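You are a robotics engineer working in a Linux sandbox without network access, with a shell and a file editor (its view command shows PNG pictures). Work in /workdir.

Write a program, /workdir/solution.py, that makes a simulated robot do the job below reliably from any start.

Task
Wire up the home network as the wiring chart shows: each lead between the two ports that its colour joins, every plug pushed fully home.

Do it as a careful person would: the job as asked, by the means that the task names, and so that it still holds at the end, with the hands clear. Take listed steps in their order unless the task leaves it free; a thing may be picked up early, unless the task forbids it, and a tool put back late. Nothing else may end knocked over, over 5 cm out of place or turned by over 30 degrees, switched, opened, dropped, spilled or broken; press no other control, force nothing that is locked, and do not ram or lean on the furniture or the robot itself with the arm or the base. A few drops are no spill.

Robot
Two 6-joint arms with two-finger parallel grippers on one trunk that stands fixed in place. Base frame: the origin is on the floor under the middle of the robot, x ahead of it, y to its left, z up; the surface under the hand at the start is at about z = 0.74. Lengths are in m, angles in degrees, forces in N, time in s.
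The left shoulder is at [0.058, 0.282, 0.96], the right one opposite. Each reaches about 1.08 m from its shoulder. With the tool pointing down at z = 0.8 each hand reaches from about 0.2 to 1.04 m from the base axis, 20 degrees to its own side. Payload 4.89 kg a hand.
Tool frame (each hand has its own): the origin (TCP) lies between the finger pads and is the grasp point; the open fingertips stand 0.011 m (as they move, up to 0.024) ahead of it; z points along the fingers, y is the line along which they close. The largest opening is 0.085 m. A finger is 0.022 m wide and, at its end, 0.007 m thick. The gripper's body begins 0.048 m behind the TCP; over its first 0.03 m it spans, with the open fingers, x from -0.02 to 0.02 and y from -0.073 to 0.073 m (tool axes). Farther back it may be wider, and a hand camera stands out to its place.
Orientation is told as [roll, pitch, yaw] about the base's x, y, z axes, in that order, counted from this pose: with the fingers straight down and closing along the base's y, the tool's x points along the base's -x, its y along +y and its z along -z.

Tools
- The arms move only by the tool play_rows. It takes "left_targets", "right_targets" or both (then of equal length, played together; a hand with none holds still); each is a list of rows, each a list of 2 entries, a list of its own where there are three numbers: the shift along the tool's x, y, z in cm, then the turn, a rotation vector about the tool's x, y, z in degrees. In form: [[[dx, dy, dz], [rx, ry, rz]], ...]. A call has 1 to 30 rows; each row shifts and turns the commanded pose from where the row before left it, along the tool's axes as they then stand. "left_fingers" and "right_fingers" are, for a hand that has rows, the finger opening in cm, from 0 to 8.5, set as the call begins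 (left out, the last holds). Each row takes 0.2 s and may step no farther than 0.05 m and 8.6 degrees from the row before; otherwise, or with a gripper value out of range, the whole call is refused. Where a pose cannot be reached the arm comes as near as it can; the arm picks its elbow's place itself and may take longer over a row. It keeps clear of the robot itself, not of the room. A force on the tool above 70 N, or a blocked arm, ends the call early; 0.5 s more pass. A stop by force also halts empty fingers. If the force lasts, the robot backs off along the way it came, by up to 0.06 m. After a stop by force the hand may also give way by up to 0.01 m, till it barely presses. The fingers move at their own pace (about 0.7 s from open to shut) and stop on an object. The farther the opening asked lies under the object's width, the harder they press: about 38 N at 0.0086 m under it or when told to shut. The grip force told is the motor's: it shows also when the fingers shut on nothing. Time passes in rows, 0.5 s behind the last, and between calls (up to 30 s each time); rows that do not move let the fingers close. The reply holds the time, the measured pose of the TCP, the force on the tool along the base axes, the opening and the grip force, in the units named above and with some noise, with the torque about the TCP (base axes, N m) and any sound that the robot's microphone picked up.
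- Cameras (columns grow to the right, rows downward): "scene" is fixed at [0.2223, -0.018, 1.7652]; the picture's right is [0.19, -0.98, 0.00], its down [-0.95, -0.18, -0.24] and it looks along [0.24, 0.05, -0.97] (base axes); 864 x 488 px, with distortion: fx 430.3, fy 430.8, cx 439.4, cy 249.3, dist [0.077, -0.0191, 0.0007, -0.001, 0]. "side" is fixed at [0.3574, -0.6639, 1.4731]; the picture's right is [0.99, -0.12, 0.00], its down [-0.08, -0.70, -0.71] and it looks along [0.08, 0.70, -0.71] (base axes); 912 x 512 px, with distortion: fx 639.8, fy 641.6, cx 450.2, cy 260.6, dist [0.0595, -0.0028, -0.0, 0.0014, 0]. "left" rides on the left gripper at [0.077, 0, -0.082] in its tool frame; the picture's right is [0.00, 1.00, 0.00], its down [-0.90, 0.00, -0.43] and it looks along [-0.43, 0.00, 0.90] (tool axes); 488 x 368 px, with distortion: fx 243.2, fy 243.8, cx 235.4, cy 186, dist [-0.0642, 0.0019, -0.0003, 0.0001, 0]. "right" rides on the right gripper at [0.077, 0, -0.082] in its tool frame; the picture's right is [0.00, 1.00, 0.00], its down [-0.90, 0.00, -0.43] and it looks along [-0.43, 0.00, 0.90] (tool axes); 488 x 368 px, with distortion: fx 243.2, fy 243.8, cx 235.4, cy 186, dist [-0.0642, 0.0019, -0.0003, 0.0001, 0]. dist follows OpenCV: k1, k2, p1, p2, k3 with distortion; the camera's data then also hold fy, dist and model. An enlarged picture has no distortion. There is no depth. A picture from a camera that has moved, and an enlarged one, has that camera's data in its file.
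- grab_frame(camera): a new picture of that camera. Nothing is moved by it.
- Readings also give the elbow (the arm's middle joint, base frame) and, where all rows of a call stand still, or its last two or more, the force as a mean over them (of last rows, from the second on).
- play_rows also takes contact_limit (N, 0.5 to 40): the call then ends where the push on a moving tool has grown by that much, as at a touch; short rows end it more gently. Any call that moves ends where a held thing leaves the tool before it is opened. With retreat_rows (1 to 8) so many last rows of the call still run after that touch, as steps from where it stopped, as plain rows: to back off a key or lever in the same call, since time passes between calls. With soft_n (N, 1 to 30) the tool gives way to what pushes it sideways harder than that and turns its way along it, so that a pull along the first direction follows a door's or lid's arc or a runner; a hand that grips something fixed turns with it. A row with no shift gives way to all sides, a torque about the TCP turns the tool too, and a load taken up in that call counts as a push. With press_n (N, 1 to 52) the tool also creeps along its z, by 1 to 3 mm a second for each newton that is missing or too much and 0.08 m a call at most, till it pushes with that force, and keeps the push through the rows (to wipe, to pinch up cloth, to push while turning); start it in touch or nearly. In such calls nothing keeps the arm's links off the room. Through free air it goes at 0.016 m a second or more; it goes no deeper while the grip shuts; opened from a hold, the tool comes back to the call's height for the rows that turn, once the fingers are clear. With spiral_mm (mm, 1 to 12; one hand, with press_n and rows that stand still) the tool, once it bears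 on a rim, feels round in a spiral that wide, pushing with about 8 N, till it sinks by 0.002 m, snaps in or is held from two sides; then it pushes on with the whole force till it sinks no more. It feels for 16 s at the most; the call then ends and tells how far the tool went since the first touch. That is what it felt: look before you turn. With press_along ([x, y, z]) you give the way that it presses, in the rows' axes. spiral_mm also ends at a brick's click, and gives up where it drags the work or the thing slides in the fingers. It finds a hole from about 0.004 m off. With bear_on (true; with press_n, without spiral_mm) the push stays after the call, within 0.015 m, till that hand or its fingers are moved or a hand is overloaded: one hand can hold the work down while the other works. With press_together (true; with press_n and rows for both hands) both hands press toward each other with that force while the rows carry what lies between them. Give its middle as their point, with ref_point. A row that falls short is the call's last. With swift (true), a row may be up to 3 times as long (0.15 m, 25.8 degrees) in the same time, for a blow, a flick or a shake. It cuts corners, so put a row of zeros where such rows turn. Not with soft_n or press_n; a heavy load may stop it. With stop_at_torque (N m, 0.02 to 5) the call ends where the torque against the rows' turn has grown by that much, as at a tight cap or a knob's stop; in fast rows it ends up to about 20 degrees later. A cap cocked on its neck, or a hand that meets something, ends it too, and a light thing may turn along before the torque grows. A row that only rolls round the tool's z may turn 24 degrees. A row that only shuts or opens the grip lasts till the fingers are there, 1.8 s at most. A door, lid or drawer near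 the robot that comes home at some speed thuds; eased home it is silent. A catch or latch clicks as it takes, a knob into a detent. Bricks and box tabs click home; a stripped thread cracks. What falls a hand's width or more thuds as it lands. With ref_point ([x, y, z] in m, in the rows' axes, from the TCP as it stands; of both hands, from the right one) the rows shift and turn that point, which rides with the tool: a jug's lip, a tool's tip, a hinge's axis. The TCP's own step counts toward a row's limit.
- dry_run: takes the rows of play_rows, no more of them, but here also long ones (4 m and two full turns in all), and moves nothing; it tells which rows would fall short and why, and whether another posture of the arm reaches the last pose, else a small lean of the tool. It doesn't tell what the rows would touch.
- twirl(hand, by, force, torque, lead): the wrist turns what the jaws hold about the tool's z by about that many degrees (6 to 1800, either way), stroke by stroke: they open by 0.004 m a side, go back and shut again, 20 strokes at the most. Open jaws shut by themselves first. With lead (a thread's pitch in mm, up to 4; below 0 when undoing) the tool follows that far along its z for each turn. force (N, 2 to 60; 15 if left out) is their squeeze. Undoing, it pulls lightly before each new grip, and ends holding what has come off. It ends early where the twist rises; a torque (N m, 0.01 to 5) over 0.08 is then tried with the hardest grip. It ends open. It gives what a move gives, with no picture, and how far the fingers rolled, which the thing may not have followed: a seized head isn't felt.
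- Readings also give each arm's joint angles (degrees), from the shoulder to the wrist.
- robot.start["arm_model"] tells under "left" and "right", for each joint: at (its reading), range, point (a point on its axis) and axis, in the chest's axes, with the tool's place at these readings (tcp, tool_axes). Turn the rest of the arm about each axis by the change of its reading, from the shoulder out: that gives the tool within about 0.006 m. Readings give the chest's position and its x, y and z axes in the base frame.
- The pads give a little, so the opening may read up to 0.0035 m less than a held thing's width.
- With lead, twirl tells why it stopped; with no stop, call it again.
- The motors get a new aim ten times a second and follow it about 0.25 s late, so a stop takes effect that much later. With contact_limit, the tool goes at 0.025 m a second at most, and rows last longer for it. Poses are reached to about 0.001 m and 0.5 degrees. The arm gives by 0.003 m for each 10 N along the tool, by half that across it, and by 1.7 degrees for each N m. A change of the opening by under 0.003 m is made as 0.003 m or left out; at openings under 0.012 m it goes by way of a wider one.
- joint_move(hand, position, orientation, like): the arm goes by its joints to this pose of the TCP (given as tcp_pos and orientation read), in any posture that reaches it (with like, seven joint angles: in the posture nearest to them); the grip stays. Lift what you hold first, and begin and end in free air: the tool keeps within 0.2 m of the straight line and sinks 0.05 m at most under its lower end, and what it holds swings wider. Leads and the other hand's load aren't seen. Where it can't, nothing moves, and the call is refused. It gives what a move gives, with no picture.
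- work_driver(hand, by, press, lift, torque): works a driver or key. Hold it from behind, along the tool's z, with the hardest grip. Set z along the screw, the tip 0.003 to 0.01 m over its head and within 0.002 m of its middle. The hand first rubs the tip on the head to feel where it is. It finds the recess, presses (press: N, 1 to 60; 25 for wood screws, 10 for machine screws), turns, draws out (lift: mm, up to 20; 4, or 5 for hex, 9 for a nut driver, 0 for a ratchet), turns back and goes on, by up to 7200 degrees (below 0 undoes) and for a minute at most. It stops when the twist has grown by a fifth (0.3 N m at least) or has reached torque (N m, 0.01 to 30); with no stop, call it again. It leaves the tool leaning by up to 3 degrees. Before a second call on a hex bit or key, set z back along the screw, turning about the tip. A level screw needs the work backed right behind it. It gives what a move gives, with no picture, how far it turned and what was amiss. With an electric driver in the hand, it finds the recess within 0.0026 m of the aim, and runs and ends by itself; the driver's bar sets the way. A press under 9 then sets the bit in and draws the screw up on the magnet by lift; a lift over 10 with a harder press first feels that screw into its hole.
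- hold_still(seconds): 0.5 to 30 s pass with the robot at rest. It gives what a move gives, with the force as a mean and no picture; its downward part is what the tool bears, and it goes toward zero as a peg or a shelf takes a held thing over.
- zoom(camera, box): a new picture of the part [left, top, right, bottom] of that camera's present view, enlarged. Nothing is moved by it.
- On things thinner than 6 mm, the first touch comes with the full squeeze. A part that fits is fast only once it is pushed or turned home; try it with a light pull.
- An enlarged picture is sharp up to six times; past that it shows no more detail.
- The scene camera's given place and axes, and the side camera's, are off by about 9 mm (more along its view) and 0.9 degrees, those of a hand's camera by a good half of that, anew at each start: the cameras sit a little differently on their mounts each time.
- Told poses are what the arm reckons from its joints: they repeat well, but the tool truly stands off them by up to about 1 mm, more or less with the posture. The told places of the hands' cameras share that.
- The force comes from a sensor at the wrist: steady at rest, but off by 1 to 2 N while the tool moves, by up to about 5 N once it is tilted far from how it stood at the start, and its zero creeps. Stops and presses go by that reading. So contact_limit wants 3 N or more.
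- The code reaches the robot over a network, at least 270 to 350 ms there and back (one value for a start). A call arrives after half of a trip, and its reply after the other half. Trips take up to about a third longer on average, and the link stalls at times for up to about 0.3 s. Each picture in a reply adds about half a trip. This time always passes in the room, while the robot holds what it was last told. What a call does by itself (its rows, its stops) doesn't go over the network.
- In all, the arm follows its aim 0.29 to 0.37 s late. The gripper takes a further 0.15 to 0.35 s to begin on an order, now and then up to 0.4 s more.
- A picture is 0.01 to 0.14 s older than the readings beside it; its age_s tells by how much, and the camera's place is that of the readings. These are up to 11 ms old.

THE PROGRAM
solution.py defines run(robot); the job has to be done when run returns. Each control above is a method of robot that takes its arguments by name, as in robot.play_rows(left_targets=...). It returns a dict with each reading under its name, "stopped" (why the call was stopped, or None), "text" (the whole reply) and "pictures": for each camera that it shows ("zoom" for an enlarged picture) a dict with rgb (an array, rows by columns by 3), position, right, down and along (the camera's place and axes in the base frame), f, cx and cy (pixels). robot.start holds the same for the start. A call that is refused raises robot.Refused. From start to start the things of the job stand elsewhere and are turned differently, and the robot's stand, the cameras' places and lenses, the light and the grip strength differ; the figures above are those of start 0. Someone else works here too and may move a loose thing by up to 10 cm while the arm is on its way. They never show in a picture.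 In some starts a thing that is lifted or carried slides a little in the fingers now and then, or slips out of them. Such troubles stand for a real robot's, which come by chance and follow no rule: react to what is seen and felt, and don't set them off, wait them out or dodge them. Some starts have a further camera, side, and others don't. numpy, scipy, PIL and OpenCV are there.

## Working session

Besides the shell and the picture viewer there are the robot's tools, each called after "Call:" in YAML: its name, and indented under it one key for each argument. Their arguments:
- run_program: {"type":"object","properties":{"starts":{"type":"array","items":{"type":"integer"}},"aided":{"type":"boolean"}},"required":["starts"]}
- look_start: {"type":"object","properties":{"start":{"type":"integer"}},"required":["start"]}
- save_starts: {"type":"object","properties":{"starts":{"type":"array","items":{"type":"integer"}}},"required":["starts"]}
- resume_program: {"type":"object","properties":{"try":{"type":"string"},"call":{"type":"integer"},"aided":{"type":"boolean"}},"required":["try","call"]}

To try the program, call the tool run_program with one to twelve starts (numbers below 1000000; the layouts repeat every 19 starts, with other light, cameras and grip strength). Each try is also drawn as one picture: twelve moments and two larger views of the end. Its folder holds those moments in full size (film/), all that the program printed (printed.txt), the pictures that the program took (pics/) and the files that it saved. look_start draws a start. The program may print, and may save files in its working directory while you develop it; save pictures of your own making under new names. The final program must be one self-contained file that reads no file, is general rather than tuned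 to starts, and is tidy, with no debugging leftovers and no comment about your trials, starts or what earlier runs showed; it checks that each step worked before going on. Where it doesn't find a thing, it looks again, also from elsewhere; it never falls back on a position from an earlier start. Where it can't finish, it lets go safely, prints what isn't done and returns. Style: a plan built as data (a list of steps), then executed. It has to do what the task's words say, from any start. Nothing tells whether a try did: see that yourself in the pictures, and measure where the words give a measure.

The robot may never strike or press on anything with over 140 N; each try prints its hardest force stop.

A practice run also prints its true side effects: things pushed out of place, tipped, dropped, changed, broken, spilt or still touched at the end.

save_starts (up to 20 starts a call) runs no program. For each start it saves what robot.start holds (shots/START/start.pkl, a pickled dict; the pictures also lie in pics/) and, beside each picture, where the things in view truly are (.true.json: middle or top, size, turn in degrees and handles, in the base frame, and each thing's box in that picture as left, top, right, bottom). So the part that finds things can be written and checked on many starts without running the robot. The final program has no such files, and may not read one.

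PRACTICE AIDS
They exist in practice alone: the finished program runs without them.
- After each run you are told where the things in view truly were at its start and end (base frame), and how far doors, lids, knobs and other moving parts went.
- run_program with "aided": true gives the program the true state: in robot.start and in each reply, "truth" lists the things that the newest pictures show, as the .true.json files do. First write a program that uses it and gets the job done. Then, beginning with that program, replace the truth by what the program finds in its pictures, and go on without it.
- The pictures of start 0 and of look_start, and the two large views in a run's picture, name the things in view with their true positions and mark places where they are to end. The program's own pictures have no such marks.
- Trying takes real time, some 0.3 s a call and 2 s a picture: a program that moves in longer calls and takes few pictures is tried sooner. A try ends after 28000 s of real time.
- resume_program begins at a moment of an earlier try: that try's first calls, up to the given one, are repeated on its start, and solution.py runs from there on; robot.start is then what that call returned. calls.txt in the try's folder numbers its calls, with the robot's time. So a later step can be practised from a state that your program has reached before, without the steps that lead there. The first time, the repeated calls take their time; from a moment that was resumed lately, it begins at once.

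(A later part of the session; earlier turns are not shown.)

View /workdir/view/scene0.png

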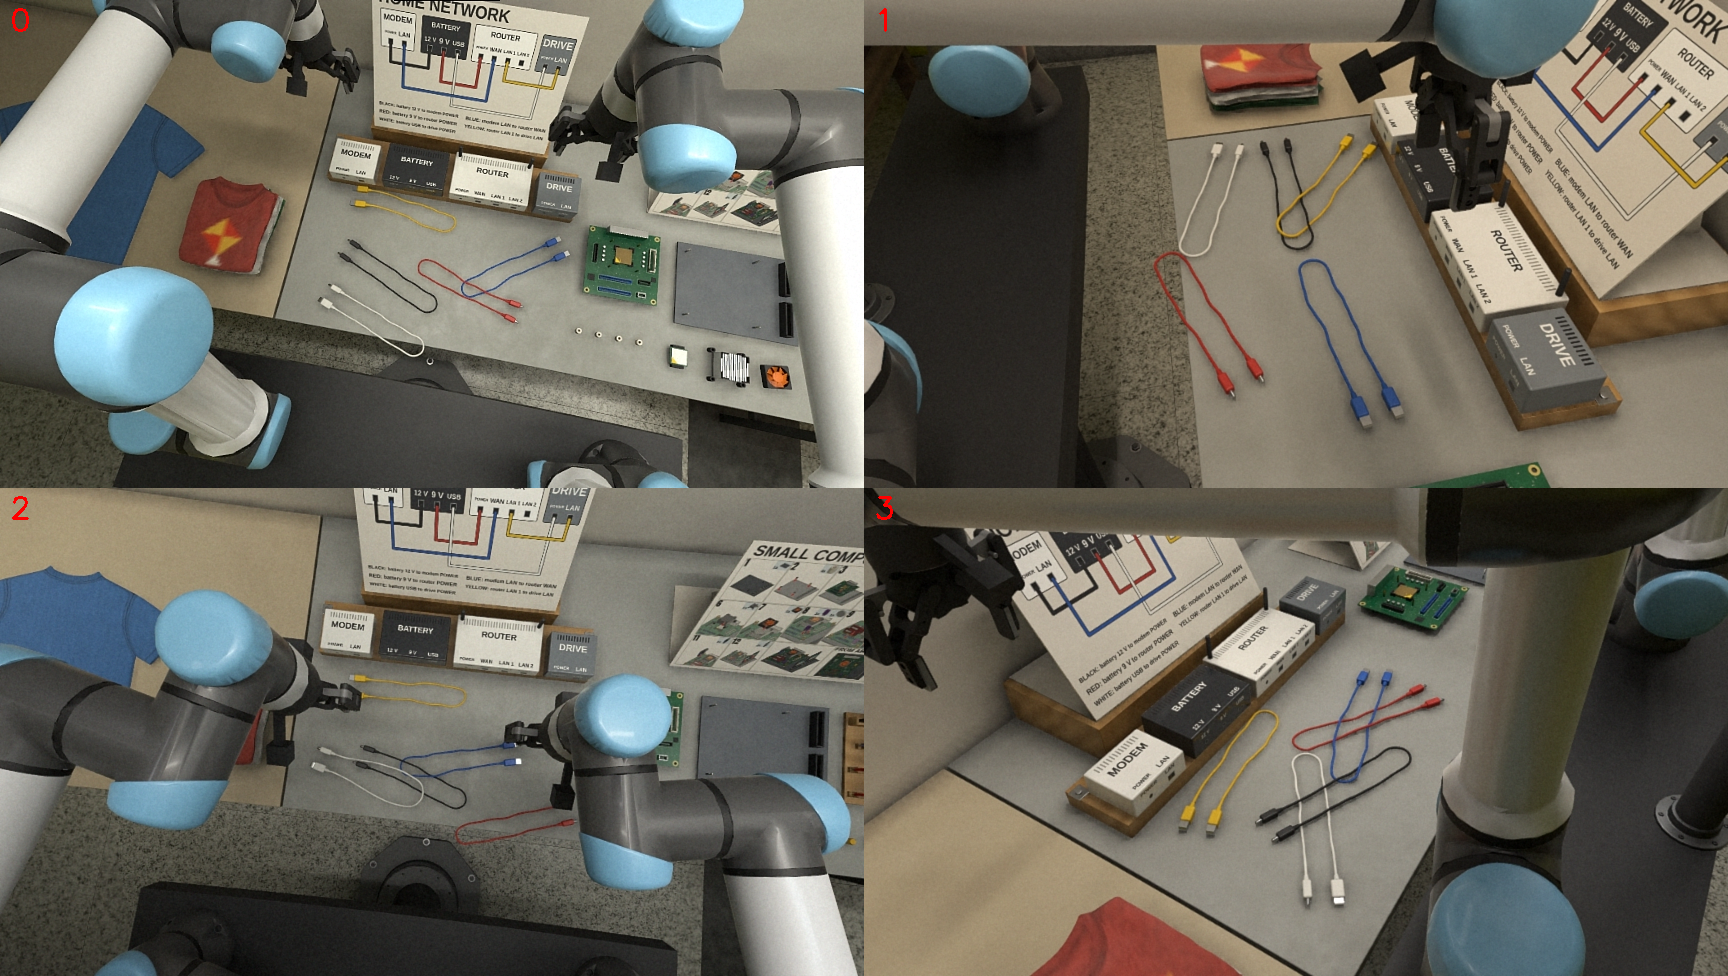

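View /workdir/view/scene1.png

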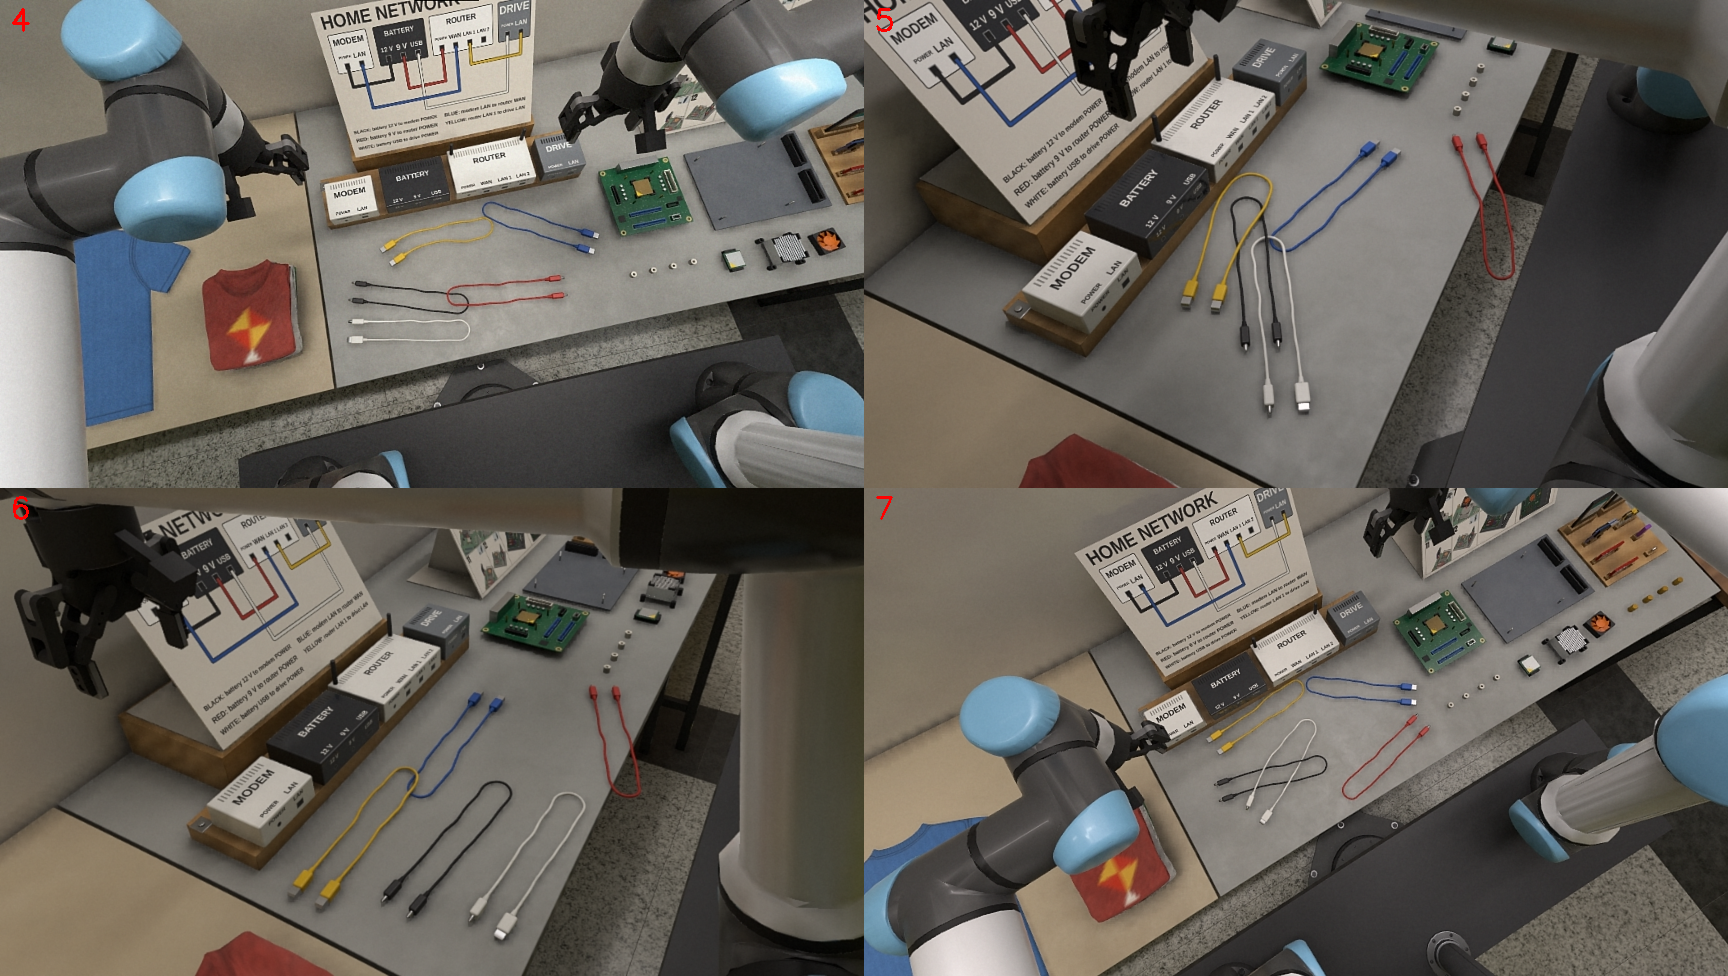

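View /workdir/view/scene2.png

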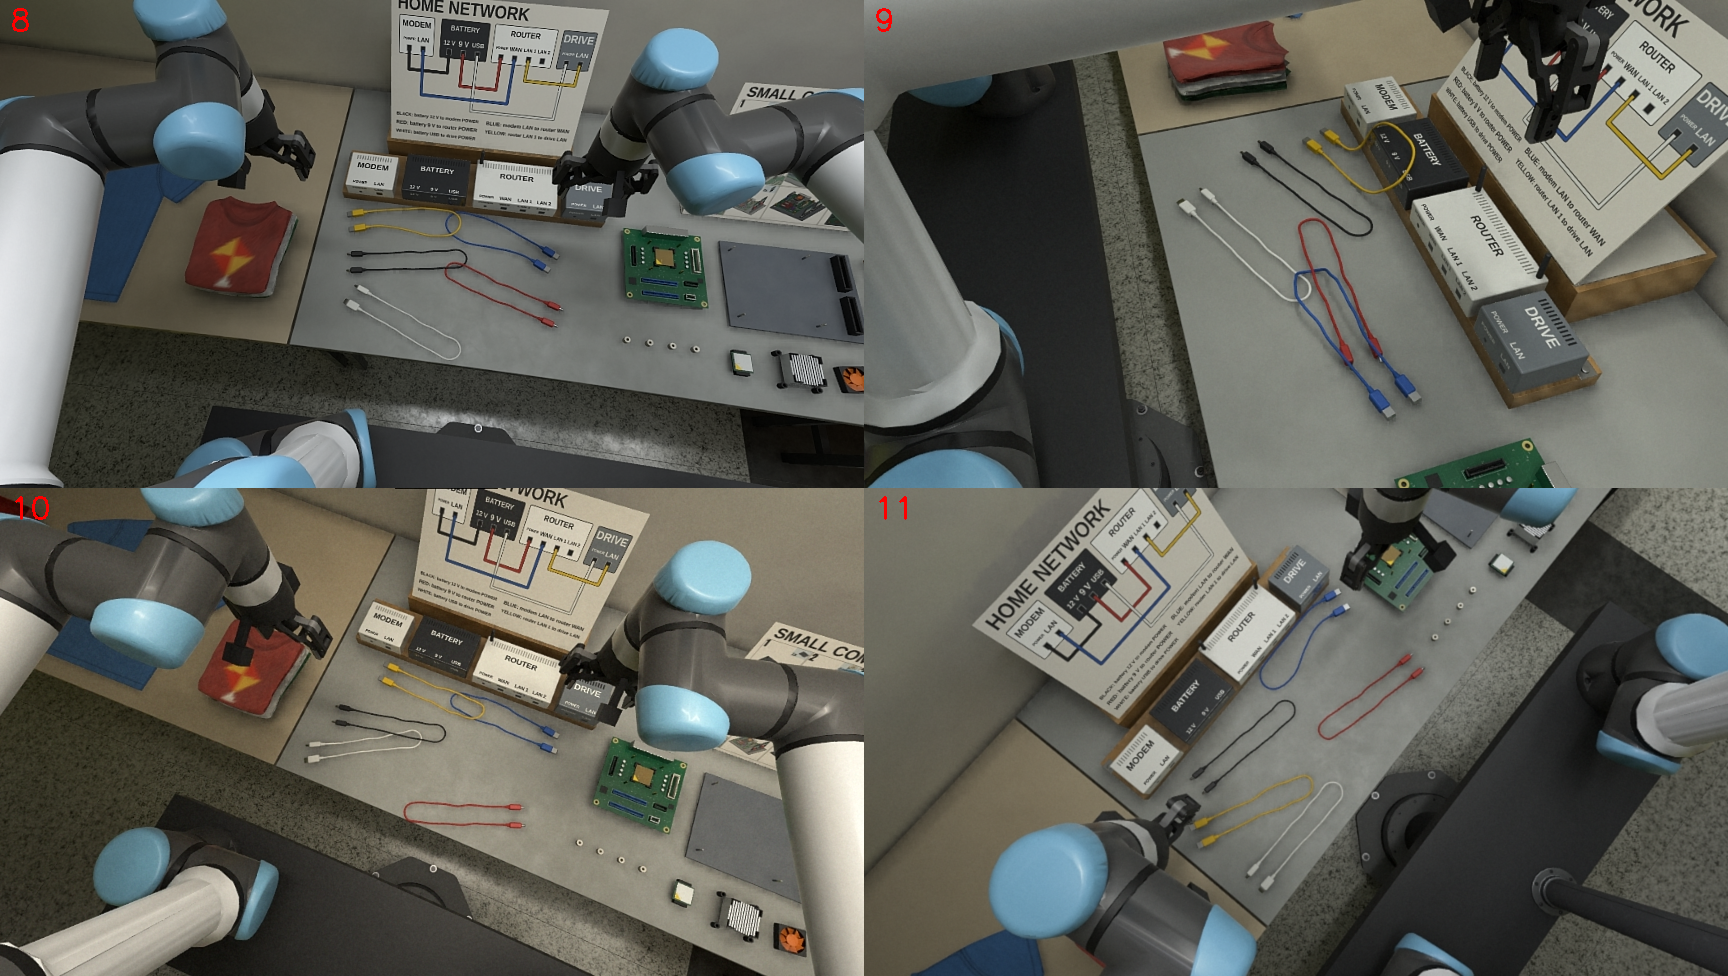

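View /workdir/view/scene3.png

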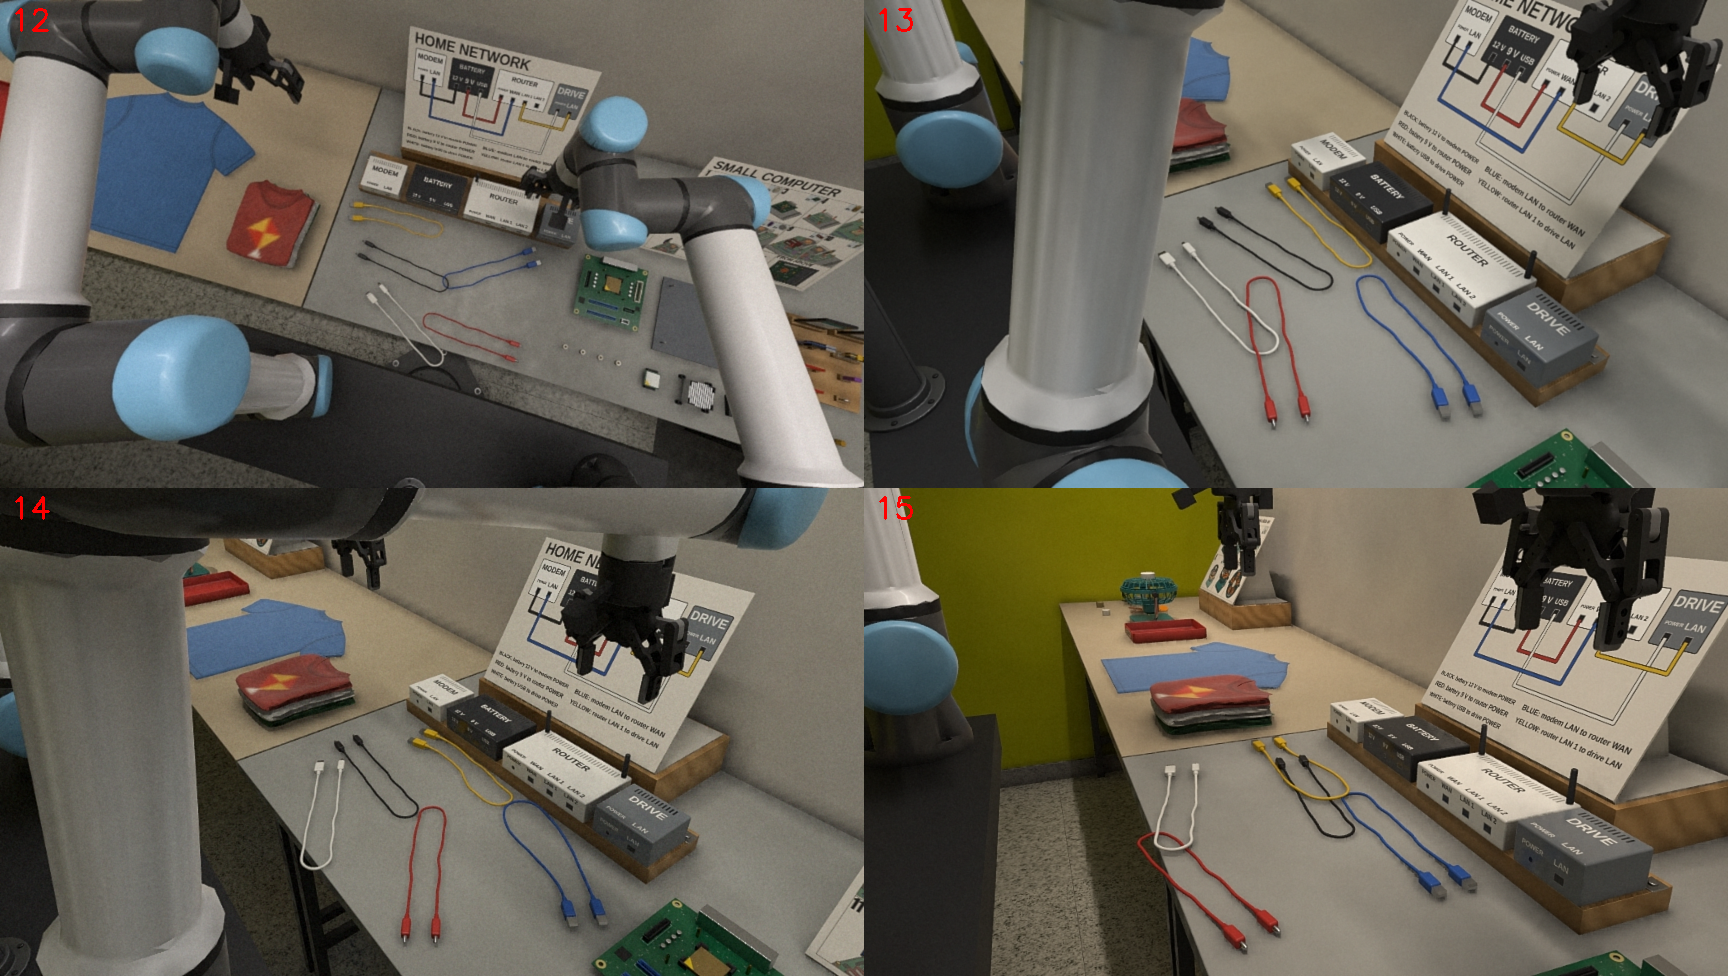

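View /workdir/view/scene4.png

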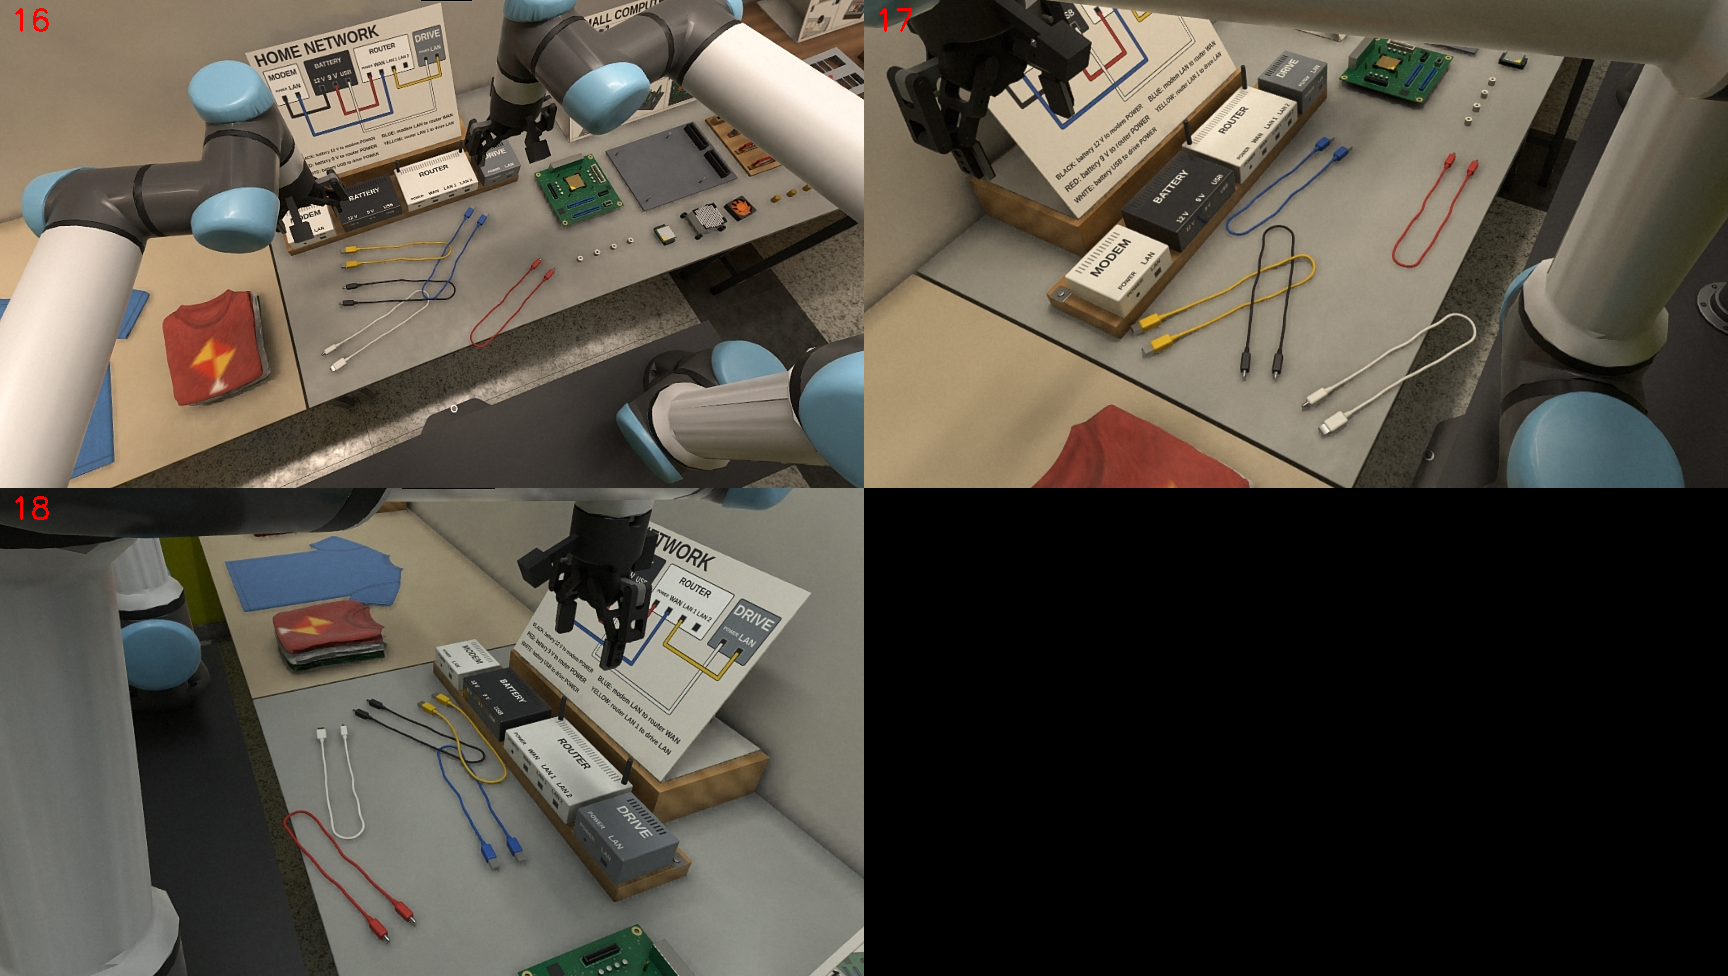

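```bash
cd /workdir; python3 -c "
import json,glob
for s in range(19):
    T={}
    for f in glob.glob(f'shots/{s}/pics/*.true.json'):
        for t in json.load(open(f))['things']:
            T[(t['name'],tuple(t['centre']))]=t
    print('start',s)
    for k in sorted(T):
        t=T[k]
        if 'lead' in k[0]: continue
        print('  ',t['name'][:3],t['centre'],t['size'][0],t['yaw'],t['tilt'],end=';')
    print()
"; python3 -c "
import pickle
for s in range(19):
    d=pickle.load(open(f'shots/{s}/start.pkl','rb'))
    print(s,d['left_joint angles'],d['right_joint angles'],d['left_orientation'],d['right_orientation'],list(d['pictures']))
"
```

```text
start 0
   bla [0.42, 0.237, 0.746] 0.012 -24.0 90;   bla [0.456, 0.221, 0.746] 0.012 -24.0 90;   blu [0.518, -0.28, 0.746] 0.015 -146.0 90;   blu [0.551, -0.256, 0.746] 0.015 -146.0 90;   red [0.347, -0.18, 0.746] 0.012 163.0 90;   red [0.383, -0.187, 0.746] 0.012 170.0 88;   whi [0.302, 0.253, 0.745] 0.017 -20.0 90;   whi [0.34, 0.239, 0.746] 0.012 -20.0 90;   wir [0.839, 0.015, 0.948] 0.42 -90.0 0;   yel [0.561, 0.234, 0.746] 0.015 4.0 90;   yel [0.601, 0.236, 0.746] 0.015 4.0 90;
start 1
   bla [0.463, 0.298, 0.746] 0.012 4.0 90;   bla [0.504, 0.297, 0.746] 0.012 -2.0 90;   blu [0.49, -0.235, 0.746] 0.015 -173.0 90;   blu [0.529, -0.23, 0.746] 0.015 -173.0 90;   fol [0.494, 0.511, 0.792] 0.189 -90.0 0;   red [0.339, -0.165, 0.746] 0.012 -161.0 90;   red [0.377, -0.151, 0.746] 0.012 -161.0 90;   whi [0.382, 0.311, 0.745] 0.017 -20.0 90;   whi [0.419, 0.298, 0.746] 0.012 -20.0 90;   yel [0.606, 0.284, 0.746] 0.015 -37.0 90;   yel [0.639, 0.251, 0.746] 0.015 -43.0 90;
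start 2
   bla [0.463, 0.148, 0.746] 0.012 -14.0 90;   bla [0.501, 0.135, 0.746] 0.012 -12.0 88;   blu [0.507, -0.192, 0.746] 0.015 -167.0 90;   blu [0.547, -0.185, 0.746] 0.015 -166.0 90;   red [0.387, -0.331, 0.746] 0.012 -161.0 90;   red [0.425, -0.318, 0.746] 0.012 -161.0 90;   spa [0.448, -0.391, 0.746] 0.012 90.0 0;   whi [0.447, 0.242, 0.745] 0.017 -14.0 90;   whi [0.486, 0.232, 0.746] 0.012 -14.0 90;   yel [0.623, 0.178, 0.746] 0.015 1.0 90;   yel [0.663, 0.179, 0.746] 0.015 1.0 90;
start 3
   bla [0.378, 0.26, 0.746] 0.012 -24.0 88;   bla [0.415, 0.246, 0.746] 0.012 -25.0 88;   blu [0.409, -0.124, 0.747] 0.015 -166.0 88;   blu [0.446, -0.103, 0.746] 0.015 -171.0 90;   red [0.312, -0.105, 0.746] 0.012 146.0 90;   red [0.35, -0.121, 0.746] 0.012 155.0 90;   whi [0.271, 0.3, 0.745] 0.017 35.0 90;   whi [0.304, 0.323, 0.746] 0.012 35.0 90;   wir [0.79, 0.063, 0.948] 0.42 -92.0 0;   yel [0.477, 0.293, 0.746] 0.015 21.0 90;   yel [0.515, 0.307, 0.746] 0.015 21.0 90;
start 4
   bla [0.425, 0.288, 0.746] 0.012 -19.0 90;   bla [0.462, 0.275, 0.746] 0.012 -19.0 90;   blu [0.431, -0.252, 0.746] 0.015 148.0 90;   blu [0.464, -0.273, 0.746] 0.015 148.0 90;   fol [0.444, 0.511, 0.792] 0.189 -90.0 0;   red [0.338, -0.161, 0.746] 0.012 174.0 90;   red [0.377, -0.166, 0.746] 0.012 174.0 90;   whi [0.339, 0.304, 0.745] 0.017 -13.0 90;   whi [0.378, 0.296, 0.746] 0.012 -13.0 90;   yel [0.502, 0.178, 0.746] 0.015 23.0 90;   yel [0.538, 0.194, 0.746] 0.015 23.0 90;
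start 5
   bla [0.414, 0.193, 0.746] 0.012 33.0 90;   bla [0.447, 0.216, 0.746] 0.012 33.0 90;   blu [0.407, -0.179, 0.746] 0.015 168.0 90;   blu [0.446, -0.186, 0.746] 0.015 167.0 90;   mai [0.523, -0.425, 0.769] 0.17 -90.0 0;   red [0.288, -0.283, 0.746] 0.012 -148.0 90;   red [0.322, -0.261, 0.746] 0.012 -147.0 90;   whi [0.347, 0.255, 0.745] 0.017 32.0 90;   whi [0.381, 0.276, 0.746] 0.012 32.0 90;   yel [0.509, 0.175, 0.746] 0.015 17.0 90;   yel [0.548, 0.187, 0.746] 0.015 17.0 90;
start 6
   bla [0.448, 0.276, 0.746] 0.012 -6.0 90;   bla [0.487, 0.272, 0.746] 0.012 -6.0 90;   blu [0.533, -0.146, 0.746] 0.015 179.0 90;   blu [0.573, -0.143, 0.746] 0.015 -180.0 90;   fol [0.494, 0.511, 0.792] 0.189 -90.0 0;   red [0.361, -0.276, 0.746] 0.012 -154.0 90;   red [0.397, -0.259, 0.746] 0.012 -154.0 90;   whi [0.339, 0.248, 0.745] 0.017 -5.0 90;   whi [0.379, 0.246, 0.746] 0.012 -5.0 90;   yel [0.556, 0.313, 0.746] 0.015 1.0 90;   yel [0.596, 0.316, 0.746] 0.015 3.0 90;
start 7
   bla [0.433, 0.245, 0.746] 0.012 -10.0 90;   bla [0.473, 0.237, 0.746] 0.012 -11.0 90;   blu [0.411, -0.254, 0.746] 0.015 143.0 90;   blu [0.443, -0.277, 0.746] 0.015 143.0 90;   mai [0.523, -0.425, 0.769] 0.17 -90.0 0;   red [0.327, -0.248, 0.746] 0.012 -167.0 90;   red [0.365, -0.239, 0.746] 0.012 -167.0 90;   whi [0.349, 0.186, 0.745] 0.017 23.0 89;   whi [0.399, 0.203, 0.746] 0.012 39.0 89;   yel [0.542, 0.19, 0.746] 0.015 5.0 90;   yel [0.582, 0.198, 0.746] 0.015 5.0 90;
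start 8
   bla [0.477, 0.358, 0.746] 0.012 10.0 90;   bla [0.517, 0.365, 0.746] 0.012 10.0 90;   blu [0.543, -0.055, 0.746] 0.015 152.0 90;   blu [0.578, -0.075, 0.746] 0.015 152.0 90;   fol [0.494, 0.611, 0.792] 0.189 -90.0 0;   red [0.413, -0.076, 0.746] 0.012 162.0 90;   red [0.452, -0.088, 0.746] 0.012 163.0 90;   whi [0.396, 0.348, 0.745] 0.017 -22.0 90;   whi [0.433, 0.334, 0.746] 0.012 -22.0 90;   yel [0.582, 0.372, 0.746] 0.015 18.0 90;   yel [0.62, 0.384, 0.746] 0.015 18.0 90;
start 9
   bla [0.418, 0.195, 0.746] 0.012 27.0 90;   bla [0.454, 0.213, 0.746] 0.012 27.0 90;   blu [0.461, -0.293, 0.746] 0.015 -165.0 90;   blu [0.5, -0.283, 0.746] 0.015 -166.0 90;   red [0.444, -0.217, 0.746] 0.012 178.0 90;   red [0.484, -0.219, 0.746] 0.012 178.0 90;   whi [0.297, 0.11, 0.745] 0.017 25.0 90;   whi [0.333, 0.127, 0.746] 0.012 25.0 90;   wir [0.834, -0.038, 0.948] 0.42 -91.0 0;   yel [0.531, 0.192, 0.746] 0.015 23.0 90;   yel [0.568, 0.207, 0.746] 0.015 23.0 90;
start 10
   bla [0.449, 0.318, 0.746] 0.012 12.0 90;   bla [0.487, 0.327, 0.746] 0.012 10.0 90;   blu [0.577, -0.16, 0.746] 0.015 178.0 90;   blu [0.617, -0.152, 0.746] 0.015 169.0 90;   mai [0.573, -0.375, 0.769] 0.17 -90.0 0;   red [0.38, -0.15, 0.746] 0.012 -160.0 90;   red [0.418, -0.136, 0.746] 0.012 -160.0 90;   whi [0.345, 0.338, 0.745] 0.017 31.0 90;   whi [0.377, 0.351, 0.746] 0.012 27.0 90;   yel [0.589, 0.26, 0.746] 0.015 -5.0 90;   yel [0.629, 0.263, 0.746] 0.015 -2.0 90;
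start 11
   bla [0.574, 0.273, 0.746] 0.012 -10.0 90;   bla [0.613, 0.266, 0.746] 0.012 -10.0 90;   blu [0.601, -0.209, 0.746] 0.015 158.0 90;   blu [0.638, -0.224, 0.746] 0.015 158.0 90;   red [0.38, -0.203, 0.746] 0.012 167.0 90;   red [0.419, -0.212, 0.746] 0.012 167.0 90;   spa [0.398, -0.291, 0.746] 0.012 90.0 0;   whi [0.354, 0.349, 0.745] 0.017 -3.0 90;   whi [0.394, 0.347, 0.746] 0.012 -3.0 90;   yel [0.505, 0.361, 0.746] 0.015 -26.0 90;   yel [0.541, 0.344, 0.746] 0.015 -26.0 90;
start 12
   bla [0.427, 0.304, 0.746] 0.012 -9.0 90;   bla [0.466, 0.297, 0.746] 0.012 -11.0 90;   blu [0.539, -0.159, 0.746] 0.015 -148.0 90;   blu [0.572, -0.138, 0.746] 0.015 -145.0 90;   red [0.277, -0.16, 0.746] 0.012 177.0 90;   red [0.317, -0.162, 0.746] 0.012 177.0 90;   whi [0.323, 0.24, 0.745] 0.017 -31.0 90;   whi [0.358, 0.22, 0.746] 0.012 -31.0 90;   wir [0.841, 0.072, 0.948] 0.42 -89.0 0;   yel [0.528, 0.355, 0.746] 0.015 15.0 90;   yel [0.566, 0.365, 0.746] 0.015 15.0 90;
start 13
   bla [0.362, 0.201, 0.746] 0.012 17.0 90;   bla [0.4, 0.213, 0.746] 0.012 17.0 90;   blu [0.464, -0.282, 0.746] 0.015 157.0 90;   blu [0.501, -0.297, 0.746] 0.015 157.0 90;   red [0.276, -0.191, 0.746] 0.012 163.0 90;   red [0.314, -0.206, 0.746] 0.012 161.0 90;   whi [0.272, 0.144, 0.745] 0.017 7.0 90;   whi [0.311, 0.149, 0.746] 0.012 5.0 90;   wir [0.789, -0.041, 0.948] 0.42 -91.0 0;   yel [0.506, 0.228, 0.746] 0.015 1.0 90;   yel [0.546, 0.229, 0.746] 0.015 1.0 90;
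start 14
   bla [0.473, 0.233, 0.746] 0.012 -5.0 90;   bla [0.512, 0.23, 0.746] 0.012 -5.0 90;   blu [0.531, -0.316, 0.746] 0.015 147.0 90;   blu [0.564, -0.337, 0.746] 0.015 147.0 90;   fol [0.494, 0.461, 0.792] 0.189 -90.0 0;   red [0.338, -0.204, 0.746] 0.012 142.0 90;   red [0.37, -0.229, 0.746] 0.012 142.0 90;   whi [0.41, 0.193, 0.745] 0.017 -33.0 90;   whi [0.444, 0.172, 0.746] 0.012 -33.0 90;   yel [0.602, 0.145, 0.746] 0.015 21.0 90;   yel [0.64, 0.159, 0.746] 0.015 21.0 90;
start 15
   bla [0.581, 0.275, 0.746] 0.012 -6.0 90;   bla [0.621, 0.271, 0.746] 0.012 -6.0 90;   blu [0.617, -0.119, 0.746] 0.015 180.0 90;   blu [0.657, -0.119, 0.746] 0.015 180.0 90;   fol [0.544, 0.561, 0.792] 0.189 -90.0 0;   red [0.384, -0.125, 0.746] 0.012 -166.0 90;   red [0.423, -0.114, 0.746] 0.012 -166.0 90;   whi [0.409, 0.314, 0.745] 0.017 -14.0 90;   whi [0.447, 0.304, 0.746] 0.012 -13.0 90;   yel [0.573, 0.362, 0.746] 0.015 2.0 90;   yel [0.613, 0.364, 0.746] 0.015 2.0 90;
start 16
   bla [0.491, 0.175, 0.746] 0.012 -18.0 90;   bla [0.528, 0.156, 0.746] 0.012 -10.0 90;   blu [0.584, -0.21, 0.746] 0.015 -144.0 90;   blu [0.615, -0.186, 0.747] 0.015 -142.0 89;   fol [0.494, 0.461, 0.792] 0.189 -90.0 0;   red [0.388, -0.303, 0.746] 0.012 -154.0 90;   red [0.424, -0.286, 0.746] 0.012 -154.0 90;   whi [0.362, 0.23, 0.745] 0.017 14.0 90;   whi [0.4, 0.241, 0.746] 0.012 12.0 90;   yel [0.583, 0.142, 0.746] 0.015 -13.0 90;   yel [0.622, 0.133, 0.746] 0.015 -13.0 90;
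start 17
   bla [0.402, 0.313, 0.746] 0.012 21.0 90;   bla [0.44, 0.33, 0.746] 0.012 26.0 90;   blu [0.513, -0.107, 0.746] 0.015 169.0 90;   blu [0.552, -0.114, 0.746] 0.015 169.0 90;   red [0.3, -0.174, 0.746] 0.012 180.0 90;   red [0.34, -0.175, 0.746] 0.012 180.0 90;   whi [0.299, 0.35, 0.745] 0.017 -28.0 90;   whi [0.334, 0.332, 0.746] 0.012 -28.0 90;   wir [0.839, 0.065, 0.948] 0.42 -90.0 0;   yel [0.555, 0.359, 0.746] 0.015 -30.0 90;   yel [0.589, 0.339, 0.746] 0.015 -31.0 90;
start 18
   bla [0.376, 0.282, 0.746] 0.012 32.0 90;   bla [0.41, 0.303, 0.746] 0.012 32.0 90;   blu [0.442, -0.114, 0.746] 0.015 175.0 90;   blu [0.482, -0.118, 0.746] 0.015 175.0 90;   red [0.259, -0.167, 0.746] 0.012 -162.0 90;   red [0.298, -0.156, 0.746] 0.012 -160.0 90;   whi [0.291, 0.248, 0.745] 0.017 -11.0 90;   whi [0.33, 0.24, 0.746] 0.012 -11.0 90;   wir [0.791, 0.071, 0.948] 0.42 -89.0 0;   yel [0.499, 0.252, 0.746] 0.015 23.0 90;   yel [0.535, 0.269, 0.746] 0.015 24.0 90;
0 [0.9, 19.2, 0.0, 80.6, 99.8, 90.0, 0.9] [8.6, 7.4, 0.0, 81.7, 89.0, 90.0, 8.5] [0.0, 0.0, 0.0] [0.0, 0.0, 0.1] ['scene', 'right', 'left', 'side']
1 [-6.8, 6.7, 0.0, 90.9, 97.6, 90.0, -6.8] [9.8, 6.2, 0.0, 94.5, 100.7, 90.0, 9.8] [0.0, 0.0, 0.0] [0.0, 0.0, 0.0] ['scene', 'right', 'left', 'side']
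2 [15.0, 5.4, 0.0, 84.5, 90.0, 90.0, 15.0] [10.5, 1.2, 0.0, 96.8, 98.0, 89.9, 10.5] [0.0, 0.0, 0.0] [0.1, 0.0, 0.0] ['scene', 'right', 'left', 'side']
3 [-19.0, 4.0, 0.0, 90.9, 94.9, 90.0, -19.0] [11.0, 11.4, 0.0, 82.7, 94.1, 90.0, 11.0] [0.0, 0.1, 0.0] [0.0, 0.0, 0.0] ['scene', 'right', 'left', 'side']
4 [-4.4, -1.3, 0.0, 91.7, 90.5, 90.0, -4.4] [11.9, 2.2, 0.0, 88.9, 91.0, 90.0, 11.9] [0.0, 0.0, 0.0] [0.0, 0.0, 0.0] ['scene', 'right', 'left', 'side']
5 [10.3, 0.9, 0.0, 96.3, 97.1, 90.0, 10.4] [-0.1, 13.8, 0.0, 86.5, 100.4, 90.0, -0.2] [0.0, 0.1, 0.1] [0.0, -0.1, 0.1] ['scene', 'right', 'left', 'side']
6 [-8.8, 14.7, 0.0, 79.6, 94.4, 90.0, -8.8] [13.0, 3.3, 0.0, 87.9, 91.2, 90.0, 13.0] [0.0, 0.0, -0.1] [0.0, 0.0, 0.0] ['scene', 'right', 'left', 'side']
7 [-2.4, -5.1, 0.0, 105.4, 100.3, 90.0, -2.4] [-0.3, 11.6, 0.0, 87.5, 99.1, 90.0, -0.3] [0.0, 0.0, 0.0] [0.0, 0.0, 0.0] ['scene', 'right', 'left', 'side']
8 [-19.9, -7.9, 0.0, 105.4, 97.4, 90.0, -19.9] [22.1, 14.4, 0.0, 87.3, 101.8, 90.0, 22.1] [0.0, 0.1, 0.0] [0.0, 0.0, 0.0] ['scene', 'right', 'left', 'side']
9 [12.9, 10.4, 0.0, 90.3, 100.7, 90.0, 12.9] [5.3, 4.1, 0.0, 86.5, 90.7, 89.9, 5.1] [0.0, 0.0, 0.0] [0.1, -0.1, 0.2] ['scene', 'right', 'left', 'side']
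10 [-4.3, -13.2, 0.0, 105.2, 92.0, 89.9, -4.2] [13.0, 10.8, 0.0, 87.1, 97.9, 90.0, 12.9] [-0.1, -0.1, 0.2] [0.0, 0.0, 0.0] ['scene', 'right', 'left', 'side']
11 [-5.6, -7.7, 0.0, 96.8, 89.1, 90.0, -5.6] [13.7, 4.1, 0.0, 88.7, 92.8, 89.8, 13.7] [0.0, 0.0, 0.0] [0.1, 0.0, 0.0] ['scene', 'right', 'left', 'side']
12 [-18.4, 8.6, 0.0, 80.2, 88.9, 90.0, -18.3] [17.6, 17.9, 0.0, 81.2, 98.9, 90.1, 17.3] [0.0, -0.1, 0.0] [-0.2, 0.2, 0.2] ['scene', 'right', 'left', 'side']
13 [3.8, 1.1, 0.0, 96.8, 97.8, 90.0, 3.8] [2.7, 17.6, 0.0, 79.9, 97.4, 89.9, 2.7] [0.0, 0.1, 0.0] [0.1, 0.1, -0.1] ['scene', 'right', 'left', 'side']
14 [2.6, 4.5, 0.0, 98.1, 102.6, 90.0, 2.7] [2.2, 10.7, 0.0, 91.3, 101.9, 90.0, 2.2] [0.0, 0.0, 0.1] [0.0, 0.1, 0.0] ['scene', 'right', 'left', 'side']
15 [-10.3, -0.7, 0.0, 104.1, 103.5, 90.0, -10.3] [5.6, 17.1, 0.0, 83.0, 100.1, 90.0, 5.5] [0.0, 0.0, 0.1] [0.0, 0.0, 0.0] ['scene', 'right', 'left', 'side']
16 [14.5, 5.3, 0.0, 92.8, 98.2, 89.8, 14.5] [10.9, 1.3, 0.0, 92.7, 93.9, 90.0, 10.9] [-0.2, 0.0, 0.0] [0.0, 0.0, 0.0] ['scene', 'right', 'left', 'side']
17 [-15.9, -0.7, 0.0, 90.8, 90.2, 90.0, -15.8] [20.7, 11.8, 0.0, 83.5, 95.4, 89.9, 20.7] [0.0, 0.0, 0.1] [0.1, 0.0, 0.1] ['scene', 'right', 'left', 'side']
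18 [-5.6, 2.9, 0.0, 89.0, 91.9, 90.0, -5.6] [19.5, 11.2, 0.0, 89.6, 100.8, 90.0, 19.5] [0.0, -0.1, -0.1] [0.0, 0.0, 0.0] ['scene', 'right', 'left', 'side']
```

```bash
mkdir -p /workdir/dev; cd /workdir; cat > dev/base.py <<'EOF'
import math, pickle, os, time
import numpy as np
import cv2
from scipy.spatial.transform import Rotation as Rot

DOWN = np.diag([-1.0, 1.0, -1.0])

def rot_of(rpy):
    return Rot.from_euler('xyz', rpy, degrees=True).as_matrix() @ DOWN

class Arm:
    def __init__(self, robot, side):
        self.robot, self.side = robot, side
        self.take(robot.start)
        self.cp, self.cR = self.p.copy(), self.R.copy()
    def take(self, r):
        s = self.side
        self.p = np.array(r[s + '_tcp_pos']); self.R = rot_of(r[s + '_orientation'])
        self.f = np.array(r[s + '_ft_force']); self.w = r[s + '_gripper_width']; self.last = r
    def rows(self, p0, R0, p, R, step=0.045, turn=8.0):
        rv = Rot.from_matrix(R0.T @ R).as_rotvec()
        n = max(1, int(math.ceil(max(np.linalg.norm(p - p0) / step, np.degrees(np.linalg.norm(rv)) / turn))))
        out = []
        for i in range(n):
            Ri = R0 @ Rot.from_rotvec(rv * i / n).as_matrix()
            out.append([list(map(float, Ri.T @ (p - p0) / n * 100)), list(map(float, np.degrees(rv) / n))])
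        return out
    def move(self, p, R=None, fingers=None, step=0.045, turn=8.0, **kw):
        p = np.array(p, float); R = self.cR if R is None else R
        rows = self.rows(self.cp, self.cR, p, R, step, turn)
        while rows:
            a = {self.side + '_targets': rows[:30]}
            if fingers is not None: a[self.side + '_fingers'] = fingers
            r = self.robot.play_rows(**a, **kw); rows = rows[30:]
            self.take(r)
            if r['stopped']:
                self.cp, self.cR = self.p.copy(), self.R.copy()
                return r
        self.cp, self.cR = p, R
        return r
EOF
cat dev/base.py > solution.py; cat >> solution.py <<'EOF'

def run(robot):
    print(os.getcwd(), os.listdir('.'), os.path.exists('/workdir/dev/base.py'), os.cpu_count())
    print([k for k in dir(robot) if not k.startswith('_')])
    L, Rr = Arm(robot, 'left'), Arm(robot, 'right')
    log = []
    t0=time.time()
    r = Rr.move([0.45, -0.35, 1.1], rot_of([0,0,0]))
    print(r['text'], list(r), list(r.get('pictures',{})), time.time()-t0)
    r = L.move([0.56, 0.15, 0.86], rot_of([0,-20,0]))
    print(r['text'], time.time()-t0)
    r = robot.grab_frame(camera='left'); log.append(r)
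    print(r['text'], list(r), time.time()-t0)
    r = robot.zoom(camera='left', box=[122,92,366,276]); log.append(r)
    print(r['text'], {k:(v if k!='rgb' else v.shape) for k,v in r['pictures']['zoom'].items()}, time.time()-t0)
    r = robot.zoom(camera='left', box=[0,0,488,368]); log.append(r)
    print(r['text'], {k:(v if k!='rgb' else v.shape) for k,v in r['pictures']['zoom'].items()}, time.time()-t0)
    r = robot.zoom(camera='left', box=[0,100,488,250]); log.append(r)
    print(r['text'], {k:(v if k!='rgb' else v.shape) for k,v in r['pictures']['zoom'].items()}, time.time()-t0)
    for y in (0.2, 0.09, -0.03, -0.15):
        r = L.move([0.60, y, 0.80], rot_of([0,-40,0]))
        print(r['left_tcp_pos'], r['left_orientation'], r['left_joint angles'], r['stopped'])
        log.append(robot.grab_frame(camera='left'))
        log.append(robot.zoom(camera='left', box=[122,92,366,276]))
    pickle.dump(log, open('log.pkl','wb'))
EOF
```

```text
(no output)
```

Call:
run_program:
  starts: [0]
  aided: true

```text
start 0: the program ran to its end; ended at 18 s after 18 calls; force stops 4, the hardest at 100 N; side effects: none; picture: runs/002_start0/film.png
truly, at the start (base frame, m): black lead middle [0.382, 0.101, 0.742]; black plug middle [0.42, 0.237, 0.746], turned -24.0 degrees; black plug middle [0.456, 0.221, 0.746], turned -24.0 degrees; red lead middle [0.402, -0.049, 0.744]; red plug middle [0.347, -0.18, 0.746], turned 163.0 degrees; red plug middle [0.383, -0.187, 0.746], turned 170.0 degrees; white lead middle [0.273, 0.115, 0.742]; white plug middle [0.302, 0.253, 0.745], turned -20.0 degrees; white plug middle [0.34, 0.239, 0.746], turned -20.0 degrees; blue lead middle [0.454, -0.152, 0.742]; blue plug middle [0.518, -0.28, 0.746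], turned -146.0 degrees; blue plug middle [0.551, -0.256, 0.746], turned -146.0 degrees; yellow lead middle [0.568, 0.095, 0.742]; yellow plug middle [0.561, 0.234, 0.746], turned 4.0 degrees; yellow plug middle [0.601, 0.236, 0.746], turned 4.0 degrees; wiring chart middle [0.839, 0.015, 0.948], turned -90.0 degrees
truly, at the end (base frame, m): black lead middle [0.382, 0.101, 0.742]; black plug middle [0.42, 0.237, 0.746], turned -24.0 degrees; black plug middle [0.456, 0.221, 0.746], turned -24.0 degrees; red lead middle [0.402, -0.049, 0.744]; red plug middle [0.347, -0.18, 0.746], turned 163.0 degrees; red plug middle [0.383, -0.187, 0.746], turned 170.0 degrees; white lead middle [0.273, 0.115, 0.742]; white plug middle [0.302, 0.253, 0.745], turned -20.0 degrees; white plug middle [0.34, 0.239, 0.746], turned -20.0 degrees; blue lead middle [0.454, -0.152, 0.742]; blue plug middle [0.518, -0.28, 0.746], turned -146.0 degrees; blue plug middle [0.551, -0.256, 0.746], turned -146.0 degrees; yellow lead middle [0.568, 0.095, 0.742]; yellow plug middle [0.561, 0.234, 0.746], turned 4.0 degrees; yellow plug middle [0.601, 0.236, 0.746], turned 4.0 degrees; wiring chart middle [0.839, 0.015, 0.948], turned -90.0 degrees
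0.4499, -0.3501, 1.0999]
right_orientation: [0.0, 0.1, 0.1]
right_ft_force: [0.8, 0.1, -0.1]
right_wrist_torque: [-0.01, 0.12, 0.0]
right_gripper_width: 0.0852
right_finger_force: 0.2
right_joint angles: [-9.6, -16.2, 0.0, 110.0, 93.7, 90.0, -9.7]
right_elbow: [-0.0549, -0.393, 1.3679]
left joints allow a turn about the tool's z of: [190.0, -150.0]
chest position: [0.0001, -0.0001, 0.96]
chest axes: [[1.0, 0.0, 0.0], [0.0, 1.0, 0.0], [0.0, 0.0, 1.0]] 3.029646635055542
taken ['stopped', 'text', 'taken', 'truth', 'pictures'] 3.9411814212799072
1.95 times; it has an f, cx and cy of its own {'position': array([0.4605, 0.1487, 0.9108]), 'right': array([-0.0011,  1.    ,  0.003 ]), 'down': array([ 0.7035, -0.0013,  0.7107]), 'along': array([ 0.7107,  0.0029, -0.7035]), 'f': 473.2, 'cx': 226.2, 'cy': 190.1, 'age_s': 0.09, 'rgb': (372, 488, 3)} 4.6640305519104
0.88 times; it has an f, cx and cy of its own {'position': array([0.4605, 0.1487, 0.9108]), 'right': array([-0.0011,  1.    ,  0.0031]), 'down': array([ 0.7035, -0.0014,  0.7107]), 'along': array([ 0.7107,  0.003 , -0.7035]), 'f': 212.9, 'cx': 233.5, 'cy': 188.0, 'age_s': 0.088, 'rgb': (372, 488, 3)} 5.414350748062134
0.92 times; it has an f, cx and cy of its own {'position': array([0.4605, 0.1487, 0.9108]), 'right': array([-0.0011,  1.    ,  0.0031]), 'down': array([ 0.7035, -0.0014,  0.7107]), 'along': array([ 0.7107,  0.0029, -0.7035]), 'f': 223.1, 'cx': 233.8, 'cy': 197.2, 'age_s': 0.097, 'rgb': (372, 488, 3)} 6.529170513153076
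[0.5924, 0.1895, 0.8125] [-0.1, -35.8, -0.1] [13.2, 31.7, 0.0, 129.2, 196.1, 97.5, 10.8] stopped in row 3 (left hand): the force on the tool passed its limit at 88 N (the readings are from after the stop); the commanded pose is now the measured one
[0.5946, 0.1381, 0.8052] [0.2, -39.0, -0.5] [20.0, 36.0, 0.0, 125.2, 198.5, 102.3, 15.3] stopped in row 3 (left hand): the force on the tool passed its limit at 100 N (the readings are from after the stop); the commanded pose is now the measured one
[0.594, 0.1376, 0.805] [0.2, -38.8, -0.4] [20.0, 35.9, 0.0, 125.2, 198.3, 102.3, 15.5] stopped in row 3 (left hand): the force on the tool passed its limit at 85 N (the readings are from after the stop); the commanded pose is now the measured one
[0.5933, 0.1369, 0.8052] [0.6, -38.8, -0.4] [20.4, 35.9, 0.0, 125.1, 197.8, 103.0, 15.9] stopped in row 3 (left hand): the force on the tool passed its limit at 87 N (the readings are from after the stop); the commanded pose is now the measured one
```

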